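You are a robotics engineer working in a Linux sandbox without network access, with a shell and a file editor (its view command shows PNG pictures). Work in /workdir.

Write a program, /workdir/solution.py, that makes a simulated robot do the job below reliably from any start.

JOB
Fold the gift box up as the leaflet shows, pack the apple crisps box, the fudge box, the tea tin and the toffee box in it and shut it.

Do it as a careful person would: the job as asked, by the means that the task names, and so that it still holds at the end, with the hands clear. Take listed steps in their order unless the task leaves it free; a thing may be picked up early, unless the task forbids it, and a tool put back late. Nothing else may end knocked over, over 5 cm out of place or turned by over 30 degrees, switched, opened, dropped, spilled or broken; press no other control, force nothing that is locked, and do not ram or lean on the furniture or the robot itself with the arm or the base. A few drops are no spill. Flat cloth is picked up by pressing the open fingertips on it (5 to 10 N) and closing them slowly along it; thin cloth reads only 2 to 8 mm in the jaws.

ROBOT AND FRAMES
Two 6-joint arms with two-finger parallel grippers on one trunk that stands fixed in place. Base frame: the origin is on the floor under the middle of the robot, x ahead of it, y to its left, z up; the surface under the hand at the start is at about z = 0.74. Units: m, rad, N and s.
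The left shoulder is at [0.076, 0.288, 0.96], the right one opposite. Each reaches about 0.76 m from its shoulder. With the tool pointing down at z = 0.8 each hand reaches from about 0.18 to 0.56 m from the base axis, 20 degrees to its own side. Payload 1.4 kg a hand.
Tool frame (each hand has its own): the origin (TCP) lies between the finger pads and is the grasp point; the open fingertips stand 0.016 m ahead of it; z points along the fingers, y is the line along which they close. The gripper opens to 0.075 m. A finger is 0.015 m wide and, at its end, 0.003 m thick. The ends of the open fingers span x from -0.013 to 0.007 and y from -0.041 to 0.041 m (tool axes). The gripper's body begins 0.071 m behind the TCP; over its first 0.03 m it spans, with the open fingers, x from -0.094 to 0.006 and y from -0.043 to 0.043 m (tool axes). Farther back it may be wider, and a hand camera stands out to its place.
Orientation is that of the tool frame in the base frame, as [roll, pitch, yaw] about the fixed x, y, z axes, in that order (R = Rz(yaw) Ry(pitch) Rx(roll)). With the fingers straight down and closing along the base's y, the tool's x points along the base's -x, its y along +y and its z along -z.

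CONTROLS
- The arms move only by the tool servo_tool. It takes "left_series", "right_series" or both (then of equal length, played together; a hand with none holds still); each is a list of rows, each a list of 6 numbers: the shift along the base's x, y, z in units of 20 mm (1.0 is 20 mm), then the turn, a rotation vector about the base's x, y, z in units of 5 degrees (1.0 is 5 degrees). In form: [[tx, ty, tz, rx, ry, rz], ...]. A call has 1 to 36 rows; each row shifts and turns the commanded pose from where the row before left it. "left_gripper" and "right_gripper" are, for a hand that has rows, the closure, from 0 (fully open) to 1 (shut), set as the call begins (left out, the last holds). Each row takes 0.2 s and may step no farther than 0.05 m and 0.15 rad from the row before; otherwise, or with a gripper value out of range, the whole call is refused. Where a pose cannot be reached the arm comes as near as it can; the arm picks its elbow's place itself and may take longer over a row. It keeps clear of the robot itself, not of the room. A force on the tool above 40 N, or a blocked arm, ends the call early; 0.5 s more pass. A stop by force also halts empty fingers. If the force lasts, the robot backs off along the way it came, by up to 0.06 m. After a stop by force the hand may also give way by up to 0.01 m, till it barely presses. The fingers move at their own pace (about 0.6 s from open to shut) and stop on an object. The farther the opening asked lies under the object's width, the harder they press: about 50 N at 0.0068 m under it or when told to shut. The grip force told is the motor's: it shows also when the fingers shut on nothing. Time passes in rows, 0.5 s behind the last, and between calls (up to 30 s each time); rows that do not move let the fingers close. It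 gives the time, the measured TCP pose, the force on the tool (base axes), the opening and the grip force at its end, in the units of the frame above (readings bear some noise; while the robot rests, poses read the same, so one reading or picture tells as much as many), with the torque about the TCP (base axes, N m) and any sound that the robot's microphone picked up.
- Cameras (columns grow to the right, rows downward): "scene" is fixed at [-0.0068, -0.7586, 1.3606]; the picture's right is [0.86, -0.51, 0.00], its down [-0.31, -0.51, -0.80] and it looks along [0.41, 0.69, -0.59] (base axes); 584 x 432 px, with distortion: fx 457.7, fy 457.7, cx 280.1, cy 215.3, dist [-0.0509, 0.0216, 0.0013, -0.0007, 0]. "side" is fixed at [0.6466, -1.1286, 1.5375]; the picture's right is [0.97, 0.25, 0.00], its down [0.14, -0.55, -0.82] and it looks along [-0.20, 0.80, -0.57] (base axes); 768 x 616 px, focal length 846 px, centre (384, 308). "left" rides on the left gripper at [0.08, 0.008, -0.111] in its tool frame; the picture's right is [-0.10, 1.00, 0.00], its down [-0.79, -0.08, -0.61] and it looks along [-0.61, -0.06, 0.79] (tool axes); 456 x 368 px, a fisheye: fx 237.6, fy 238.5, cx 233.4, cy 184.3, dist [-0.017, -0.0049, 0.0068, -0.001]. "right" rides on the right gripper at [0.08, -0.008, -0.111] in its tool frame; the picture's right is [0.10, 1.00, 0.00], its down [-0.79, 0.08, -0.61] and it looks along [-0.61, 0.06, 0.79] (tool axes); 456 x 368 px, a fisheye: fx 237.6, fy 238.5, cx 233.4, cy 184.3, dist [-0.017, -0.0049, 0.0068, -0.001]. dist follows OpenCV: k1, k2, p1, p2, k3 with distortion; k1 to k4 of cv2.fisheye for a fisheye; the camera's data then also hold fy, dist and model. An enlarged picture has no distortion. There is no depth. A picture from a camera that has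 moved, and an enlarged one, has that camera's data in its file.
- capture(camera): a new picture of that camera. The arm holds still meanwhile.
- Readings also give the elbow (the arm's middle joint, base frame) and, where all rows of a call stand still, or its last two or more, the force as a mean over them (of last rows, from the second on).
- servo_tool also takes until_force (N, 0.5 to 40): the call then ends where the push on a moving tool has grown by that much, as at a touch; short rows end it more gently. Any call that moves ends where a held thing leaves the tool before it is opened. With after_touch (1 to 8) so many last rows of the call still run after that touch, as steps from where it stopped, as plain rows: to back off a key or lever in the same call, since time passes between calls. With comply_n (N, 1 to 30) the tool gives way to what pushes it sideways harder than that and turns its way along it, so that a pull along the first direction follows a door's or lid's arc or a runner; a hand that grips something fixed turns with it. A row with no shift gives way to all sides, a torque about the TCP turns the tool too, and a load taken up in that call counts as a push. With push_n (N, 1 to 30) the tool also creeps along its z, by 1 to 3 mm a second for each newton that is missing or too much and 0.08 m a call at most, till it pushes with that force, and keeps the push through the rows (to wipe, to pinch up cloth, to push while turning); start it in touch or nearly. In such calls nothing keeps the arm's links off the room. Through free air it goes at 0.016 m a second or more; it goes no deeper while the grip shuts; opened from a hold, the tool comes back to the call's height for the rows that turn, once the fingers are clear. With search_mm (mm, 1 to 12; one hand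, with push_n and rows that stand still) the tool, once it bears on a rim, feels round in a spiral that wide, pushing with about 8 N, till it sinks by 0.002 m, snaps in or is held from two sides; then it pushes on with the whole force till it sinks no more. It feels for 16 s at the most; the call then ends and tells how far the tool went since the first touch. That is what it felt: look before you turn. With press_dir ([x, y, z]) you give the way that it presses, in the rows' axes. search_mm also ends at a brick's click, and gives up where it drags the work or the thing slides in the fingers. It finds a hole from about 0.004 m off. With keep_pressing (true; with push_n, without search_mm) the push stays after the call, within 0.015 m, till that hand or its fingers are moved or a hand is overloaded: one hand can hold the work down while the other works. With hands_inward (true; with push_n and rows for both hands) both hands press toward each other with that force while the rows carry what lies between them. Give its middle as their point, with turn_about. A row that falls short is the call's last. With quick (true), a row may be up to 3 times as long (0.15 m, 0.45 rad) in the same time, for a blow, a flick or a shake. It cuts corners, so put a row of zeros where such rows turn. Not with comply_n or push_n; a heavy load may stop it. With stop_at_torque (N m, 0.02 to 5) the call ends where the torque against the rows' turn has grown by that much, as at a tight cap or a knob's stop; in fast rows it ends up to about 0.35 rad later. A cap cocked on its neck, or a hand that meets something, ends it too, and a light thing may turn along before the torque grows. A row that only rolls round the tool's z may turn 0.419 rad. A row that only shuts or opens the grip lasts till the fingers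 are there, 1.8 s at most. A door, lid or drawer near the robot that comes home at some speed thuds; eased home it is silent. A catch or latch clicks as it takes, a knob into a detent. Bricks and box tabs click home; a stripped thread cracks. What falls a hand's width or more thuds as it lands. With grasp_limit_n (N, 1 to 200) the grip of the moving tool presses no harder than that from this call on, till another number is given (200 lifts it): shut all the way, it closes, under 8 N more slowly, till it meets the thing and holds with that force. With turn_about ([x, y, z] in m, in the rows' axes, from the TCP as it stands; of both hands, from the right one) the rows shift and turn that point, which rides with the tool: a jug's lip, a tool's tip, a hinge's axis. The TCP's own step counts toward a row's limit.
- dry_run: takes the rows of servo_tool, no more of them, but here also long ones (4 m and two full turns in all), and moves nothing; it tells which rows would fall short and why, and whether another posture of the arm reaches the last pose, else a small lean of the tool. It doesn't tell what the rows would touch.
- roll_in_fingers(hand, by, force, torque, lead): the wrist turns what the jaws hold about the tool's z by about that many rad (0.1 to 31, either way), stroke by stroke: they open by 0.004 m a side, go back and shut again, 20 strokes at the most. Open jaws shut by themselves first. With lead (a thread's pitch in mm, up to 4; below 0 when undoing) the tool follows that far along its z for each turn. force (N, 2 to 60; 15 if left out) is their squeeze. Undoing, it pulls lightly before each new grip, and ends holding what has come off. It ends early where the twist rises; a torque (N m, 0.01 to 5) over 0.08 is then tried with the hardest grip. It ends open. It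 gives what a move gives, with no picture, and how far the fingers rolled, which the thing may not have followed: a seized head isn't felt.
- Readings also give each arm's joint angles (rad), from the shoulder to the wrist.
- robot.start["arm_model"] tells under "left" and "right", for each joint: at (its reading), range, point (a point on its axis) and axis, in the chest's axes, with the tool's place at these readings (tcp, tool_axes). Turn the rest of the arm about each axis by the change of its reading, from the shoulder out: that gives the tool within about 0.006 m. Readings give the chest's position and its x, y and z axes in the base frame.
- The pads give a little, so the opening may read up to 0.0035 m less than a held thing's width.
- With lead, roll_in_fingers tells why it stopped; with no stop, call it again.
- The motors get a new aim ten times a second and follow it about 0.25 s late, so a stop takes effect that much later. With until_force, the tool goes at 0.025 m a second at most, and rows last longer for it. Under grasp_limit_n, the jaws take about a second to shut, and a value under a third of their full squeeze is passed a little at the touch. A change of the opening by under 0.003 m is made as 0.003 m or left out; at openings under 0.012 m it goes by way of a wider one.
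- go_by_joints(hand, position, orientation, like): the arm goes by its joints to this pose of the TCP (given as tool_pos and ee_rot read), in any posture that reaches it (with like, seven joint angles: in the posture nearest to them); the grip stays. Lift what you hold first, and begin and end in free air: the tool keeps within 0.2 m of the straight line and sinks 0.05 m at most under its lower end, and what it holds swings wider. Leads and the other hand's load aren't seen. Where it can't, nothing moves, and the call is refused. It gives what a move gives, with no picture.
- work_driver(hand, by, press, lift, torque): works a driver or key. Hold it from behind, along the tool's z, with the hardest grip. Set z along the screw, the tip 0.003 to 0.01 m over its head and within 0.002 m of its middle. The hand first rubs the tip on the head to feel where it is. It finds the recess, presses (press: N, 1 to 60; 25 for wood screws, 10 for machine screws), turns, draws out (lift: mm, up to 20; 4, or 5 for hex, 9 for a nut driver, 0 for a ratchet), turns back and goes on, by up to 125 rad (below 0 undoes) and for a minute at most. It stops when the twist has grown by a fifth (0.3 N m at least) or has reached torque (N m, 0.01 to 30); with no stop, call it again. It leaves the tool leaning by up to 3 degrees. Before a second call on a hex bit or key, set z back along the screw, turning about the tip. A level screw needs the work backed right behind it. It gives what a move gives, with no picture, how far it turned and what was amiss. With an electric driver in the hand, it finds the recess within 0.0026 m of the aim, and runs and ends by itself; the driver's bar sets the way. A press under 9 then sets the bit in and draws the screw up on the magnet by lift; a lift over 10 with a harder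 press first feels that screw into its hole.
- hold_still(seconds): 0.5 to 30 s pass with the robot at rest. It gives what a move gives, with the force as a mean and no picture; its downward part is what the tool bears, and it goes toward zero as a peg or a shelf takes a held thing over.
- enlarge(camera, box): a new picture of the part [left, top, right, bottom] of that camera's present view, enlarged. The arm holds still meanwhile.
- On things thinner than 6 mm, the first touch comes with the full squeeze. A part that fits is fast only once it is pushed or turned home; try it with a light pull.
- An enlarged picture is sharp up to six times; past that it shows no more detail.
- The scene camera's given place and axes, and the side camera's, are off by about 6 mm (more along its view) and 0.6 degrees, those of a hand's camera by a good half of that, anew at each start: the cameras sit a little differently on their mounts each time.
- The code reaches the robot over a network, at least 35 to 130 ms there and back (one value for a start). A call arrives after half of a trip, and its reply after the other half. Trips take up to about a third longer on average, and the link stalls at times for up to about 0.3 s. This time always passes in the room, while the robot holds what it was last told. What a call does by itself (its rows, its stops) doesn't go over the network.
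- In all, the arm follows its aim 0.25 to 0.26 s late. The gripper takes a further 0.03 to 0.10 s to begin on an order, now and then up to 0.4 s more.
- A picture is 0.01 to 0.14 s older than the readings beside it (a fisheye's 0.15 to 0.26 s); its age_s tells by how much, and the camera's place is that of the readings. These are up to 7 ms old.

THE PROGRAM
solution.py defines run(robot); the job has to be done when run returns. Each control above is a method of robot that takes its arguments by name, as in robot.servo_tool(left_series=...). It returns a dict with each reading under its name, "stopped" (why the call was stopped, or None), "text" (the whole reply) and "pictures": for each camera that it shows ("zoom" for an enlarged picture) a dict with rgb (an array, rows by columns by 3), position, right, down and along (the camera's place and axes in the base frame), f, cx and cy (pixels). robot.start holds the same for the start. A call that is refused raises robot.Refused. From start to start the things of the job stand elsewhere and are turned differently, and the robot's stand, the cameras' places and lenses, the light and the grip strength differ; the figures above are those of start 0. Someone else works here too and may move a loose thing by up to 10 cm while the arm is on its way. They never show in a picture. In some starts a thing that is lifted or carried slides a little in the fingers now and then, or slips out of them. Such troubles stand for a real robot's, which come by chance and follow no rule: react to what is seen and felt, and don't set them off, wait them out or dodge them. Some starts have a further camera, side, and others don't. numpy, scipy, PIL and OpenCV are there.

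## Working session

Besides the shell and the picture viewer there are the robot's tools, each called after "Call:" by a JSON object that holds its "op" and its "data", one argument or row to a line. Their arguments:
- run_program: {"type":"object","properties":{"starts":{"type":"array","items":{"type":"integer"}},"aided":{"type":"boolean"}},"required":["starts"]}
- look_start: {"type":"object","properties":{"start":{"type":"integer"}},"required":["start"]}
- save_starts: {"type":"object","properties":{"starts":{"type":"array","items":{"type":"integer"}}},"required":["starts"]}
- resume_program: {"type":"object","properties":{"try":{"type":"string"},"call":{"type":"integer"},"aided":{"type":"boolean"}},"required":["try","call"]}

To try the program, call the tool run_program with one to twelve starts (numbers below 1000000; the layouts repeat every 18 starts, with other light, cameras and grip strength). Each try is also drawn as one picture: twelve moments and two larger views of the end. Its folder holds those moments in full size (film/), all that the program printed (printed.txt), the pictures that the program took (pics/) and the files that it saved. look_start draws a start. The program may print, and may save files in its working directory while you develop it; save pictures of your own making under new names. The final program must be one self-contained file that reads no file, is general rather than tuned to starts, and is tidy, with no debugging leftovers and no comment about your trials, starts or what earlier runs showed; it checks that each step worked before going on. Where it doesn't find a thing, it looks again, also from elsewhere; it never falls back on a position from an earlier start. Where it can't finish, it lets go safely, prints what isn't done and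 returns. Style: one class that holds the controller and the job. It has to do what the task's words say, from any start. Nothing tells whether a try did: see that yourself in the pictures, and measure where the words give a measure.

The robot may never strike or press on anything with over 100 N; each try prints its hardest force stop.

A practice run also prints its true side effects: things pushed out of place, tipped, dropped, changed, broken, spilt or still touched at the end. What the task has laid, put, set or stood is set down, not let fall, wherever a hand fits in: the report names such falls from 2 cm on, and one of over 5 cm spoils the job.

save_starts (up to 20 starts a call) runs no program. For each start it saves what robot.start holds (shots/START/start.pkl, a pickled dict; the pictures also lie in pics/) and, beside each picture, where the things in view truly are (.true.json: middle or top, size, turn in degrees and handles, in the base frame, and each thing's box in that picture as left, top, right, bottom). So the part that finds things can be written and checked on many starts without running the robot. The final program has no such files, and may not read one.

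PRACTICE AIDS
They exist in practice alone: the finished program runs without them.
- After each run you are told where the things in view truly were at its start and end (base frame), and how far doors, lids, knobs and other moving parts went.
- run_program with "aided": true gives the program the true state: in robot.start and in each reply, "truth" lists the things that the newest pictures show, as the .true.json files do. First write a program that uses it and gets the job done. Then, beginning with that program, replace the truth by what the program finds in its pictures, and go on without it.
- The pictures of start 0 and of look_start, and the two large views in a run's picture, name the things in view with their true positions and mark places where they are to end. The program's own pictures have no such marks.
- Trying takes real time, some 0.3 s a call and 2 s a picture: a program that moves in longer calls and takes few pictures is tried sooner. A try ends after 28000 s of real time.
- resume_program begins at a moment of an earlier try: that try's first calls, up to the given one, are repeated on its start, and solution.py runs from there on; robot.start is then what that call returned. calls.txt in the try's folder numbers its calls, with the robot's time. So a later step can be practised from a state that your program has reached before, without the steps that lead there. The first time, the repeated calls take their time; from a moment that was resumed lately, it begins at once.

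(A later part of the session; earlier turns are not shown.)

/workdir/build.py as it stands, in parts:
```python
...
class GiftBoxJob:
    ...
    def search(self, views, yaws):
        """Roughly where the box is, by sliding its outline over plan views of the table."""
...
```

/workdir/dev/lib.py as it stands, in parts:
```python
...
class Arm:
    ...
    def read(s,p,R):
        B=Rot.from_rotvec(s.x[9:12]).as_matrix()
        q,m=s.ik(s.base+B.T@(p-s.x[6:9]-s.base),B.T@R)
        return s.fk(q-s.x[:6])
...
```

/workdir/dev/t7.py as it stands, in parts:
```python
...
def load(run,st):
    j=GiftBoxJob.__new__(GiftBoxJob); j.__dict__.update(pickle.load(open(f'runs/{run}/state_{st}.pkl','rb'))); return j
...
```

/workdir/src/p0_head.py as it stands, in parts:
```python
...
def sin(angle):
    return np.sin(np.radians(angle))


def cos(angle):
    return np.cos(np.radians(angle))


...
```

View /tmp/m.png

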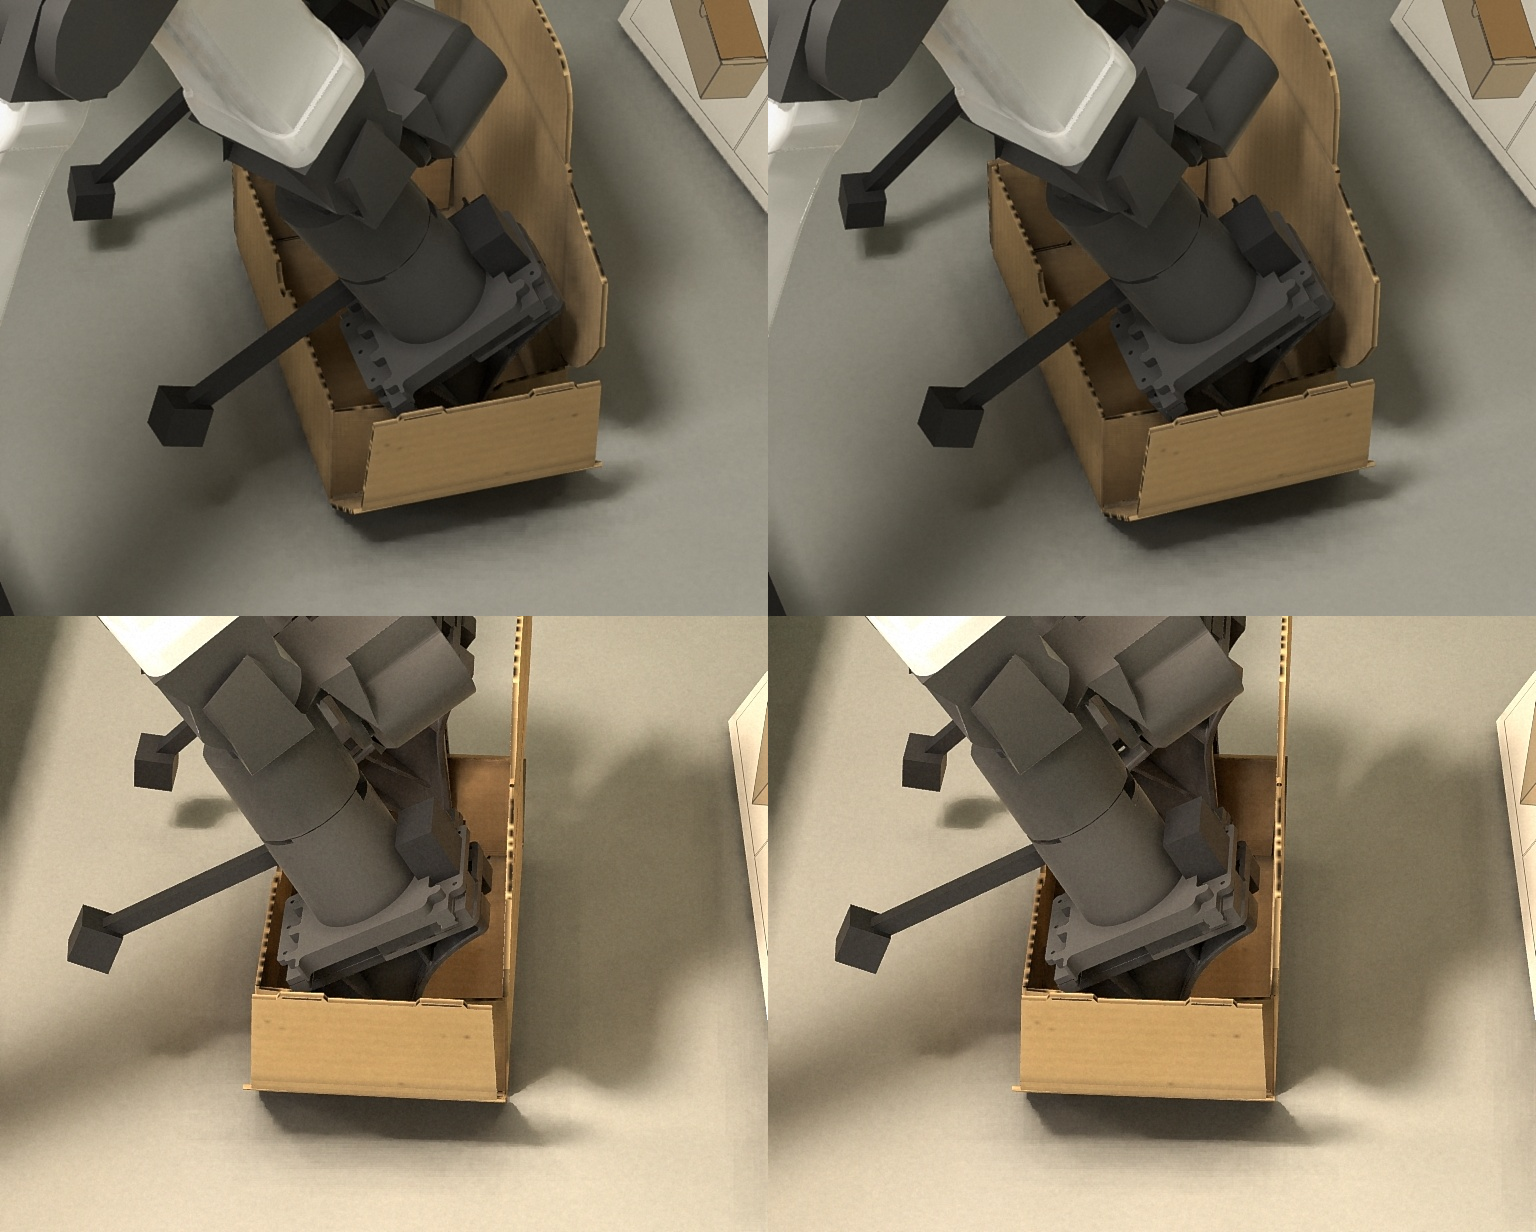

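```bash
cd /workdir; python3 - <<'E'
import pickle,json
for n,name,r in pickle.load(open('/workdir/runs/092_start2/log.pkl','rb')):
    if n==565:
        for t in r['truth']:
            if 'left' in t['name'] or t['name']=='gift box': print(t)
E
```

```text
{'name': 'gift box', 'centre': [0.43, -0.009, 0.743], 'size': [0.206, 0.123, 0.003], 'yaw': -96.0, 'tilt': 1, 'foot_top_z': [0.74, 0.746]}
{'name': 'gift box left outer wall', 'centre': [0.441, 0.093, 0.777], 'moves': 'turns', 'axis': [0.99, -0.11, 0.0], 'pivot': [0.442, 0.094, 0.745], 'now': 90.0, 'shut_open': [90.0, 0.0]}
{'name': 'gift box left inner wall', 'centre': [0.441, 0.087, 0.779], 'handles': [[0.441, 0.087, 0.756]], 'moves': 'turns', 'axis': [0.99, -0.11, 0.0], 'pivot': [0.441, 0.086, 0.81], 'now': 109.8, 'shut_open': [90.0, 0.0]}
{'name': 'gift box left back ear', 'centre': [0.474, 0.086, 0.774], 'handles': [[0.452, 0.089, 0.77]], 'moves': 'turns', 'axis': [-0.03, -0.01, 1.0], 'pivot': [0.501, 0.083, 0.777], 'now': 89.6, 'shut_open': [90.0, 0.0]}
{'name': 'gift box left wall top', 'centre': [0.441, 0.089, 0.809], 'moves': 'turns', 'axis': [0.99, -0.11, 0.0], 'pivot': [0.441, 0.093, 0.808], 'now': 70.3, 'shut_open': [90.0, 0.0]}
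{'name': 'gift box left front ear', 'centre': [0.408, 0.094, 0.774], 'handles': [[0.43, 0.092, 0.77]], 'moves': 'turns', 'axis': [-0.02, 0.02, -1.0], 'pivot': [0.381, 0.097, 0.777], 'now': 89.6, 'shut_open': [90.0, 0.0]}
```

```bash
cd /workdir; cat > dev/rd6.py <<'E'
"""tab tip position from true angles"""
import sys,pickle,re,numpy as np
s=lambda a:np.sin(np.radians(a)); c=lambda a:np.cos(np.radians(a))
def tab(T,h):
    try: o,r,i=(T['gift box %s %s'%(h,k)]['now'] for k in ('outer wall','wall top','inner wall'))
    except KeyError: return None
    v=103+63.3*c(o)+6.8*c(o+r)+63.9*c(o+r+i); z=1.5+63.3*s(o)+6.8*s(o+r)+63.9*s(o+r+i)
    return o,r,i,v,z
if __name__=='__main__':
  for run in sys.argv[1:]:
    print('==',run)
    log=pickle.load(open(f'runs/{run}/log.pkl','rb')); R={n:r for n,_,r in log}
    for l in open(f'runs/{run}/printed.txt'):
        m=re.match(r'\s+\[(\d+)\] (squeezed|latched \d|tray)',l)
        if not m: continue
        n=int(m[1]); T={t['name']:t for t in R[n]['truth']}; r=R[n-1]
        for h in 'left','right':
            t=tab(T,h)
            if t and t[3]>88 and t[1]<79.5 or (t and m[2]=='tray'):
                w=lambda k:T.get('gift box '+k,{}).get('now',0)
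                print(n,m[2][:3],h[0],'o%.1f r%.1f i%.1f  v%.2f z%.2f'%t,'g%.1f,%.0f'%(r[h+'_opening']*1000,r[h+'_grip_force']),'ears %.1f %.1f'%(w(h+' front ear'),w(h+' back ear')))
E
python3 dev/rd6.py 092_start{0,2,7,8,12,14}
```

```text
== 092_start0
444 squ r o41.0 r36.1 i0.6  v165.90 z112.09 g2.4,50 ears 90.2 90.6
453 squ r o41.0 r36.1 i0.6  v165.90 z112.09 g2.4,50 ears 90.9 91.1
462 squ r o41.0 r36.1 i0.6  v165.90 z112.09 g2.4,50 ears 91.1 91.2
471 squ l o90.3 r71.7 i108.5  v96.76 z3.00 g8.8,30 ears 89.8 89.8
471 squ r o41.0 r36.1 i0.6  v165.90 z112.09 g2.4,50 ears 91.1 91.2
481 lat l o90.1 r74.5 i104.6  v95.44 z2.71 g30.0,0 ears 89.7 89.7
481 lat r o41.0 r36.1 i0.6  v165.90 z112.09 g2.4,50 ears 91.3 91.4
500 squ l o89.8 r75.4 i104.8  v96.65 z2.64 g8.8,42 ears 89.6 89.6
500 squ r o41.0 r36.1 i0.6  v165.90 z112.09 g2.4,50 ears 91.1 91.2
506 lat r o41.0 r36.1 i0.6  v165.90 z112.09 g2.4,50 ears 91.4 91.4
550 tra l o89.6 r83.5 i95.8  v95.46 z1.73 g29.6,0 ears 89.5 0.0
550 tra r o89.6 r80.2 i99.1  v95.52 z2.11 g30.4,0 ears 89.5 0.0
== 092_start2
441 squ r o41.7 r38.7 i0.4  v161.61 z113.39 g2.3,52 ears 90.2 90.6
450 squ l o90.0 r69.2 i110.8  v96.64 z3.31 g8.7,21 ears 89.6 89.6
450 squ r o41.7 r38.7 i0.4  v161.61 z113.39 g2.3,52 ears 90.9 91.1
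459 squ l o90.0 r69.1 i111.0  v96.76 z3.33 g8.7,28 ears 89.6 89.6
459 squ r o41.7 r38.7 i0.4  v161.61 z113.39 g2.3,52 ears 90.9 91.1
468 squ l o90.0 r70.2 i109.9  v96.71 z3.20 g9.3,7 ears 89.6 89.6
468 squ r o41.7 r38.7 i0.4  v161.61 z113.39 g2.3,52 ears 90.9 91.1
478 lat r o41.7 r38.7 i0.4  v161.61 z113.39 g2.3,52 ears 91.1 91.2
497 squ l o90.1 r67.2 i112.8  v96.73 z3.52 g9.0,18 ears 89.7 89.7
497 squ r o41.6 r38.6 i0.4  v161.93 z113.27 g2.3,52 ears 89.6 90.0
503 squ l o90.0 r69.7 i110.3  v96.62 z3.26 g9.0,18 ears 89.6 89.6
503 squ r o41.6 r38.6 i0.4  v161.93 z113.27 g2.3,52 ears 89.3 89.7
512 squ l o90.0 r68.8 i111.2  v96.66 z3.36 g8.7,31 ears 89.6 89.6
512 squ r o41.6 r38.6 i0.4  v161.93 z113.27 g2.3,52 ears 89.5 89.9
521 squ l o90.0 r69.2 i110.8  v96.64 z3.31 g9.0,23 ears 89.6 89.6
521 squ r o41.6 r38.6 i0.4  v161.93 z113.27 g2.3,52 ears 89.5 89.9
531 lat r o41.6 r38.6 i0.4  v161.93 z113.27 g2.3,52 ears 89.9 90.2
550 squ l o90.0 r68.8 i111.2  v96.66 z3.36 g9.6,4 ears 89.6 89.6
550 squ r o41.5 r38.6 i0.4  v162.12 z113.17 g2.3,52 ears 89.2 89.7
556 squ l o90.0 r70.3 i109.8  v96.71 z3.19 g9.6,5 ears 89.6 89.6
556 squ r o41.5 r38.6 i0.4  v162.12 z113.17 g2.3,52 ears 89.3 89.9
565 squ l o90.0 r70.3 i109.8  v96.71 z3.19 g9.3,7 ears 89.6 89.6
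565 squ r o41.5 r38.6 i0.4  v162.12 z113.17 g2.3,52 ears 89.4 89.9
574 squ l o90.0 r70.3 i109.8  v96.71 z3.19 g9.6,5 ears 89.6 89.6
574 squ r o41.5 r38.6 i0.4  v162.12 z113.17 g2.3,52 ears 89.4 89.9
584 lat r o41.5 r38.6 i0.4  v162.12 z113.17 g2.3,52 ears 89.4 89.9
== 092_start7
455 squ r o40.2 r38.4 i0.4  v164.89 z111.75 g2.4,50 ears 91.7 92.2
464 squ r o40.2 r38.4 i0.4  v164.89 z111.75 g2.4,51 ears 91.8 92.3
473 squ r o40.2 r38.4 i0.4  v164.89 z111.75 g2.4,50 ears 92.0 92.3
482 squ l o90.3 r71.3 i108.8  v96.66 z3.05 g8.9,23 ears 89.8 89.8
482 squ r o40.2 r38.4 i0.4  v164.89 z111.75 g2.4,50 ears 91.9 92.2
492 lat l o90.2 r73.2 i105.9  v95.48 z2.85 g29.7,0 ears 89.8 89.8
492 lat r o40.2 r38.4 i0.4  v164.89 z111.75 g2.4,50 ears 91.8 92.1
511 squ l o90.0 r76.5 i103.8  v96.72 z2.49 g8.6,41 ears 89.6 89.6
511 squ r o40.2 r38.4 i0.4  v164.89 z111.75 g2.4,50 ears 91.6 91.9
517 lat r o40.2 r38.4 i0.4  v164.89 z111.75 g2.4,50 ears 91.8 92.0
564 tra l o89.6 r79.4 i99.8  v95.43 z2.21 g29.7,0 ears 0.0 0.0
564 tra r o89.6 r81.0 i98.3  v95.51 z2.02 g30.0,0 ears 89.6 89.6
== 092_start8
422 squ r o41.5 r33.6 i0.6  v167.94 z111.94 g2.4,52 ears 89.4 89.7
431 squ r o41.5 r33.6 i0.6  v167.94 z111.94 g2.1,52 ears 91.1 91.1
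440 squ l o90.0 r69.7 i110.4  v96.73 z3.26 g8.8,23 ears 89.6 89.6
440 squ r o41.5 r33.6 i0.6  v167.94 z111.94 g2.4,52 ears 90.9 90.7
449 squ l o90.0 r69.1 i109.8  v95.42 z3.34 g10.1,3 ears 89.6 89.6
449 squ r o41.5 r33.6 i0.6  v167.94 z111.94 g2.1,52 ears 91.2 91.1
459 lat r o41.4 r33.6 i0.6  v168.13 z111.82 g2.1,52 ears 91.3 91.1
478 squ l o89.9 r69.1 i109.8  v95.42 z3.35 g10.9,8 ears 89.6 89.6
478 squ r o41.4 r33.6 i0.6  v168.13 z111.82 g2.1,52 ears 90.2 90.4
488 lat r o41.4 r33.5 i0.6  v168.25 z111.79 g2.1,51 ears 90.0 90.2
529 squ r o89.9 r69.3 i109.3  v95.08 z3.34 g10.1,6 ears 89.6 89.6
538 squ r o89.9 r73.9 i106.3  v96.69 z2.80 g9.1,21 ears 89.6 89.6
552 tra l o89.6 r80.8 i98.4  v95.40 z2.05 g29.4,0 ears 89.6 0.0
552 tra r o89.6 r80.1 i99.1  v95.41 z2.13 g30.1,0 ears 89.6 0.0
== 092_start12
459 squ r o40.7 r38.1 i0.5  v164.17 z112.24 g2.2,59 ears 89.4 89.8
468 squ r o40.7 r38.1 i0.5  v164.17 z112.24 g2.2,59 ears 90.2 90.4
477 squ l o89.4 r73.2 i99.4  v88.28 z3.55 g15.6,5 ears 89.5 89.5
477 squ r o40.7 r38.1 i0.5  v164.17 z112.24 g2.2,59 ears 90.4 90.5
486 squ l o90.0 r69.7 i110.3  v96.62 z3.26 g8.8,24 ears 89.6 89.6
486 squ r o40.7 r38.0 i0.5  v164.30 z112.21 g2.2,59 ears 91.1 91.1
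496 lat l o89.9 r69.3 i109.5  v95.30 z3.33 g30.2,0 ears 89.6 89.6
496 lat r o40.7 r38.0 i0.5  v164.30 z112.21 g2.2,59 ears 91.2 91.1
515 squ l o89.9 r69.5 i108.5  v94.40 z3.34 g10.9,4 ears 89.6 89.6
515 squ r o40.7 r38.0 i0.5  v164.30 z112.21 g2.2,60 ears 90.5 90.6
524 squ l o89.9 r69.2 i109.6  v95.31 z3.34 g10.1,4 ears 89.6 89.6
524 squ r o40.7 r38.0 i0.4  v164.41 z112.19 g2.2,59 ears 90.6 90.7
533 squ l o90.0 r70.6 i109.5  v96.70 z3.16 g8.6,36 ears 89.6 89.6
533 squ r o40.6 r38.0 i0.4  v164.60 z112.09 g2.2,59 ears 91.0 90.9
542 squ l o89.9 r69.2 i109.7  v95.42 z3.34 g10.0,4 ears 89.6 89.6
542 squ r o40.6 r38.0 i0.4  v164.60 z112.09 g2.2,59 ears 91.1 91.1
552 lat l o89.9 r69.3 i109.5  v95.30 z3.33 g30.1,0 ears 89.6 89.6
552 lat r o40.6 r38.0 i0.4  v164.60 z112.09 g2.2,59 ears 91.1 91.0
571 squ l o89.5 r71.0 i103.4  v90.35 z3.53 g13.8,4 ears 89.6 89.6
571 squ r o40.6 r38.0 i0.4  v164.60 z112.09 g2.2,59 ears 90.2 90.4
580 squ l o89.9 r69.2 i109.6  v95.31 z3.34 g10.1,5 ears 89.6 89.6
580 squ r o40.6 r38.0 i0.4  v164.60 z112.09 g2.2,59 ears 90.1 90.2
589 squ l o89.9 r69.2 i109.6  v95.31 z3.34 g10.2,4 ears 89.6 89.6
589 squ r o40.6 r38.0 i0.4  v164.60 z112.09 g2.2,59 ears 90.4 90.5
598 squ l o89.9 r69.3 i109.3  v95.08 z3.34 g10.2,4 ears 89.6 89.6
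598 squ r o40.5 r38.0 i0.4  v164.79 z111.98 g2.2,59 ears 90.6 90.6
608 lat l o89.9 r69.3 i109.0  v94.75 z3.35 g30.2,0 ears 89.6 89.6
608 lat r o40.5 r37.9 i0.4  v164.91 z111.95 g2.2,59 ears 90.9 90.9
627 squ l o89.9 r69.2 i109.7  v95.42 z3.34 g10.6,4 ears 89.6 89.6
627 squ r o40.5 r37.9 i0.4  v164.91 z111.95 g2.2,59 ears 90.0 90.2
636 squ l o89.9 r76.9 i103.4  v96.71 z2.45 g8.9,28 ears 89.6 89.6
636 squ r o40.5 r37.9 i0.4  v164.91 z111.95 g2.2,59 ears 89.9 90.0
646 lat r o40.5 r37.9 i0.4  v164.91 z111.95 g2.2,59 ears 90.1 90.2
== 092_start14
444 squ r o41.9 r39.9 i0.3  v159.87 z113.80 g2.8,20 ears 90.4 90.8
453 squ r o41.9 r39.9 i0.3  v159.87 z113.80 g2.4,18 ears 90.9 91.2
462 squ l o89.4 r73.5 i98.9  v88.05 z3.55 g15.7,5 ears 89.5 89.5
462 squ r o41.9 r39.9 i0.3  v159.87 z113.80 g2.4,18 ears 91.2 91.4
472 lat r o41.9 r39.9 i0.3  v159.87 z113.80 g2.4,19 ears 91.5 91.5
519 tra l o89.6 r80.1 i99.1  v95.41 z2.13 g29.4,0 ears 89.5 0.0
519 tra r o89.6 r79.8 i99.5  v95.53 z2.16 g29.7,0 ears 89.5 0.0
```

```bash
cd /workdir; python3 - <<'E'
import pickle,re
for s in (0,2,6,7,8,9,12,14):
    run='092_start%d'%s
    t=open(f'runs/{run}/printed.txt').read()
    n0=int(re.search(r'== prepare_sides  call (\d+)',t)[1]); m=re.search(r'== roll_sides  call (\d+)',t); n1=int(m[1]) if m else 9999
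    out=[];last=None
    for n,name,r in pickle.load(open(f'runs/{run}/log.pkl','rb')):
        if n0<n<n1+30 and name in('capture','enlarge'):
            T={t['name'][9:]:t.get('now') for t in r['truth']}
            w=(T.get('front wall'),T.get('back wall'))
            if w!=(None,None) and w!=last: out.append('%d:%s/%s'%(n,*w)); last=w
    print(s,' '.join(out[:14]))
E
sed -n '/== front_ears/,$p' runs/092_start6/printed.txt | sed -E 's/servo_tool stopped//; s/the commanded pose.*//' | grep -vE '^ +at |^[0-9]' | cut -c1-150 | sed -n '18,50p'
```

```text
0 409:None/91.0 429:88.7/92.2 485:88.4/91.2 514:88.6/91.0 555:89.0/90.1
2 392:None/92.0 411:91.1/92.2 426:90.8/91.6 482:90.9/91.4 535:91.1/91.4 588:91.2/91.4
6 417:None/91.5 435:80.8/92.2 450:81.1/91.6 506:83.0/91.4 559:83.2/91.4
7 405:None/92.1 422:89.8/None 425:89.8/92.2 440:89.6/91.5 496:89.6/91.2 525:89.7/91.0 569:89.7/89.9
8 388:None/91.5 407:91.0/92.2 463:90.8/91.3 496:90.7/91.0 557:90.6/89.8
9 426:None/92.2 445:90.7/92.2 460:90.4/91.5 501:89.8/91.0 543:89.8/90.1 556:89.8/None 562:89.8/90.1
12 424:None/92.2 444:90.6/92.2 500:90.3/91.2 556:90.5/91.2 612:90.7/91.2 654:90.8/91.0 710:90.4/89.3 763:90.4/89.4 816:90.3/89.5 869:90.2/89.5
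14 410:None/91.9 429:88.8/92.2 480:88.9/91.0 524:89.0/90.0 528:89.0/None 545:89.0/90.0
  [414] side free: lbe=91 low=39 lwt=44 lfe=89 rwt=45 rfe=87 | err 1 -1 -1.2 tilt 0 gaps 2.3 37.3
== prepare_sides  call 414  t=709
  [417] fit r n 157 423 3 -2.2 moved 1 -1 -0.4  | err -0.2 0.2 -0.8 lbe=91 low=39 lwt=44 lfe=89 rfe=87 bw=92 rwt=45
  [422] clamped: lbe=91 row=28 rfe=86 low=39 rbe=87 lwt=44 rwt=44 lfe=89 | err -0 0 -0.8 tilt 0 gaps 2.3 2.5
  [432] walls upright: row=17 rfe=88 rbe=88 rwt=44 lfe=89 lwt=44 low=39 | err -0 0 -0.8 tilt 1 gaps 22.1 2.5
  [435] fit l n 286 423 -0 -2.6 moved -0 -3 -0.4 outer+1=37(0) | err -0.0 3.6 -0.4 row=17 rfe=88 rbe=88 rwt=44 fw=81 bw=92
  [439] funnel: row=18 lwt=45 rfe=88 low=83 rbe=88 lbe=91 rwt=44 lfe=89 | err 1 4 -0.4 tilt 1 gaps 57.8 2.5
  [443] outer up: lwt=43 rfe=94 row=28 rbe=96 low=90 lbe=91 lfe=91 rwt=44 llw=-6 | err 8 -5 -4.4 tilt 0 gaps 40.7 2.9
  [450] fit l n 262 439 -16 -8.8 moved 12 -10 -6.2  | err -1.1 0.2 -0.2 rfe=97 row=28 rbe=99 rwt=44 fw=81 bw=92 lid=-3 llw=-3
  [454] funnel: rfe=97 lwt=56 row=28 rbe=99 low=90 lbe=93 lfe=92 rwt=44 llw=-3 | err -1 0 -0.2 tilt 0 gaps 57.4 2.5
  [458] outer up: lwt=65 liw=5 rfe=97 row=28 rbe=99 low=90 lbe=93 rwt=44 lfe=94 llw=-5 | err -0 0 -1.2 tilt 0 gaps 41.4 2.5
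  [463] rolled: liw=93 low=89 lbe=93 lwt=64 rfe=97 row=28 rbe=98 lfe=89 rwt=44 | err 1 0 -1.2 tilt 0 gaps 29.5 2.5
  [465] squeezed: liw=106 low=89 lbe=90 rfe=97 lwt=63 row=28 rbe=98 lfe=89 rwt=44 | err 1 0 -1.2 tilt 0 gaps 19.6 2.5
  [474] squeezed: low=90 liw=117 lbe=90 rfe=96 lwt=63 row=28 rbe=98 lfe=90 rwt=44 | err 2 0 -1.2 tilt 0 gaps 8.6 2.5
  [483] squeezed: low=90 liw=116 lbe=90 rfe=96 lwt=63 row=28 rbe=98 lfe=90 rwt=44 | err 2 0 -1.2 tilt 0 gaps 8.6 2.5
  [492] squeezed: low=90 liw=112 lbe=90 rfe=96 lwt=68 row=28 rbe=98 lfe=90 rwt=44 | err 2 0 -1.2 tilt 0 gaps 9.4 2.5
  [502] latched 0: low=90 liw=102 lbe=90 rfe=96 lwt=67 row=28 rbe=98 lfe=90 rwt=44 | err 2 1 -1.2 tilt 0 gaps 30.4 2.5
  [506] fit l n 265 441 -16 -9.7 moved 1 0 -0.9  | err -0.3 1.0 -0.3 rfe=96 row=28 rbe=98 rwt=44 fw=83 bw=91 lwt=45
  [510] funnel: lwt=46 liw=69 rfe=97 row=28 low=52 rbe=98 lbe=90 lfe=87 rwt=44 | err -0 1 -0.3 tilt 0 gaps 58.0 2.5
  [514] outer up: lwt=46 liw=69 rfe=96 row=28 low=90 rbe=98 lfe=90 lbe=91 rwt=44 llw=-3 | err 4 1 -3.3 tilt 0 gaps 41.9 2.7
  [519] rolled: liw=97 low=90 lbe=91 rfe=95 row=28 lwt=61 rbe=97 lfe=90 rwt=44 | err 3 1 -2.3 tilt 0 gaps 31.1 2.5
  [521] squeezed: low=90 liw=115 lbe=90 rfe=95 row=28 lwt=65 rbe=97 lfe=90 rwt=44 | err 3 1 -2.3 tilt 0 gaps 9.0 2.5
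  [527] squeezed: low=90 liw=111 lbe=90 rfe=95 row=28 lwt=69 rbe=97 lfe=90 rwt=44 | err 3 2 -2.3 tilt 0 gaps 8.8 2.5
  [536] squeezed: low=90 liw=110 lbe=90 rfe=95 lwt=70 row=28 rbe=97 lfe=90 rwt=44 | err 3 2 -2.3 tilt 0 gaps 9.5 2.5
  [545] squeezed: low=90 liw=111 lbe=90 rfe=95 lwt=69 row=28 rbe=97 lfe=90 rwt=44 | err 3 2 -2.3 tilt 0 gaps 8.8 2.5
  [555] latched 0: low=90 liw=109 lbe=90 rfe=95 lwt=70 row=28 rbe=97 lfe=90 rwt=44 | err 3 2 -2.3 tilt 0 gaps 30.4 2.5
  [559] fit l n 289 446 -15 -11.3 moved 3 2 -1.6  | err -0.6 -0.6 0.3 rfe=95 row=28 rbe=97 rwt=44 fw=83 bw=91
  [563] funnel: rfe=95 row=28 lwt=70 rbe=97 low=90 liw=109 lbe=90 lfe=90 rwt=44 | err -1 -1 0.3 tilt 0 gaps 58.0 2.5
  [567] outer up: rfe=95 lwt=70 row=28 rbe=97 low=90 liw=109 lbe=90 rwt=44 lfe=90 llw=-10 | err 2 -0 -1.7 tilt 1 gaps 40.9 2.7
  [572] rolled: rfe=95 row=28 rbe=97 low=90 lwt=66 lbe=90 liw=100 rwt=44 lfe=90 | err 4 -1 -2.7 tilt 0 gaps 30.2 2.7
  [574] squeezed: low=90 lbe=90 rfe=95 lwt=66 row=28 rbe=97 liw=93 lfe=90 rwt=44 | err 4 -1 -2.7 tilt 0 gaps 0.0 2.7
  [580] squeezed: lbe=90 rfe=96 row=28 low=90 rbe=98 lwt=66 liw=79 rwt=44 lfe=90 | err 2 -1 -1.7 tilt 0 gaps 0.0 2.7
  [589] squeezed: rfe=96 lbe=90 row=28 low=90 rbe=98 lwt=66 liw=72 rwt=44 lfe=90 | err 1 -2 -0.7 tilt 0 gaps 0.0 2.5
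```

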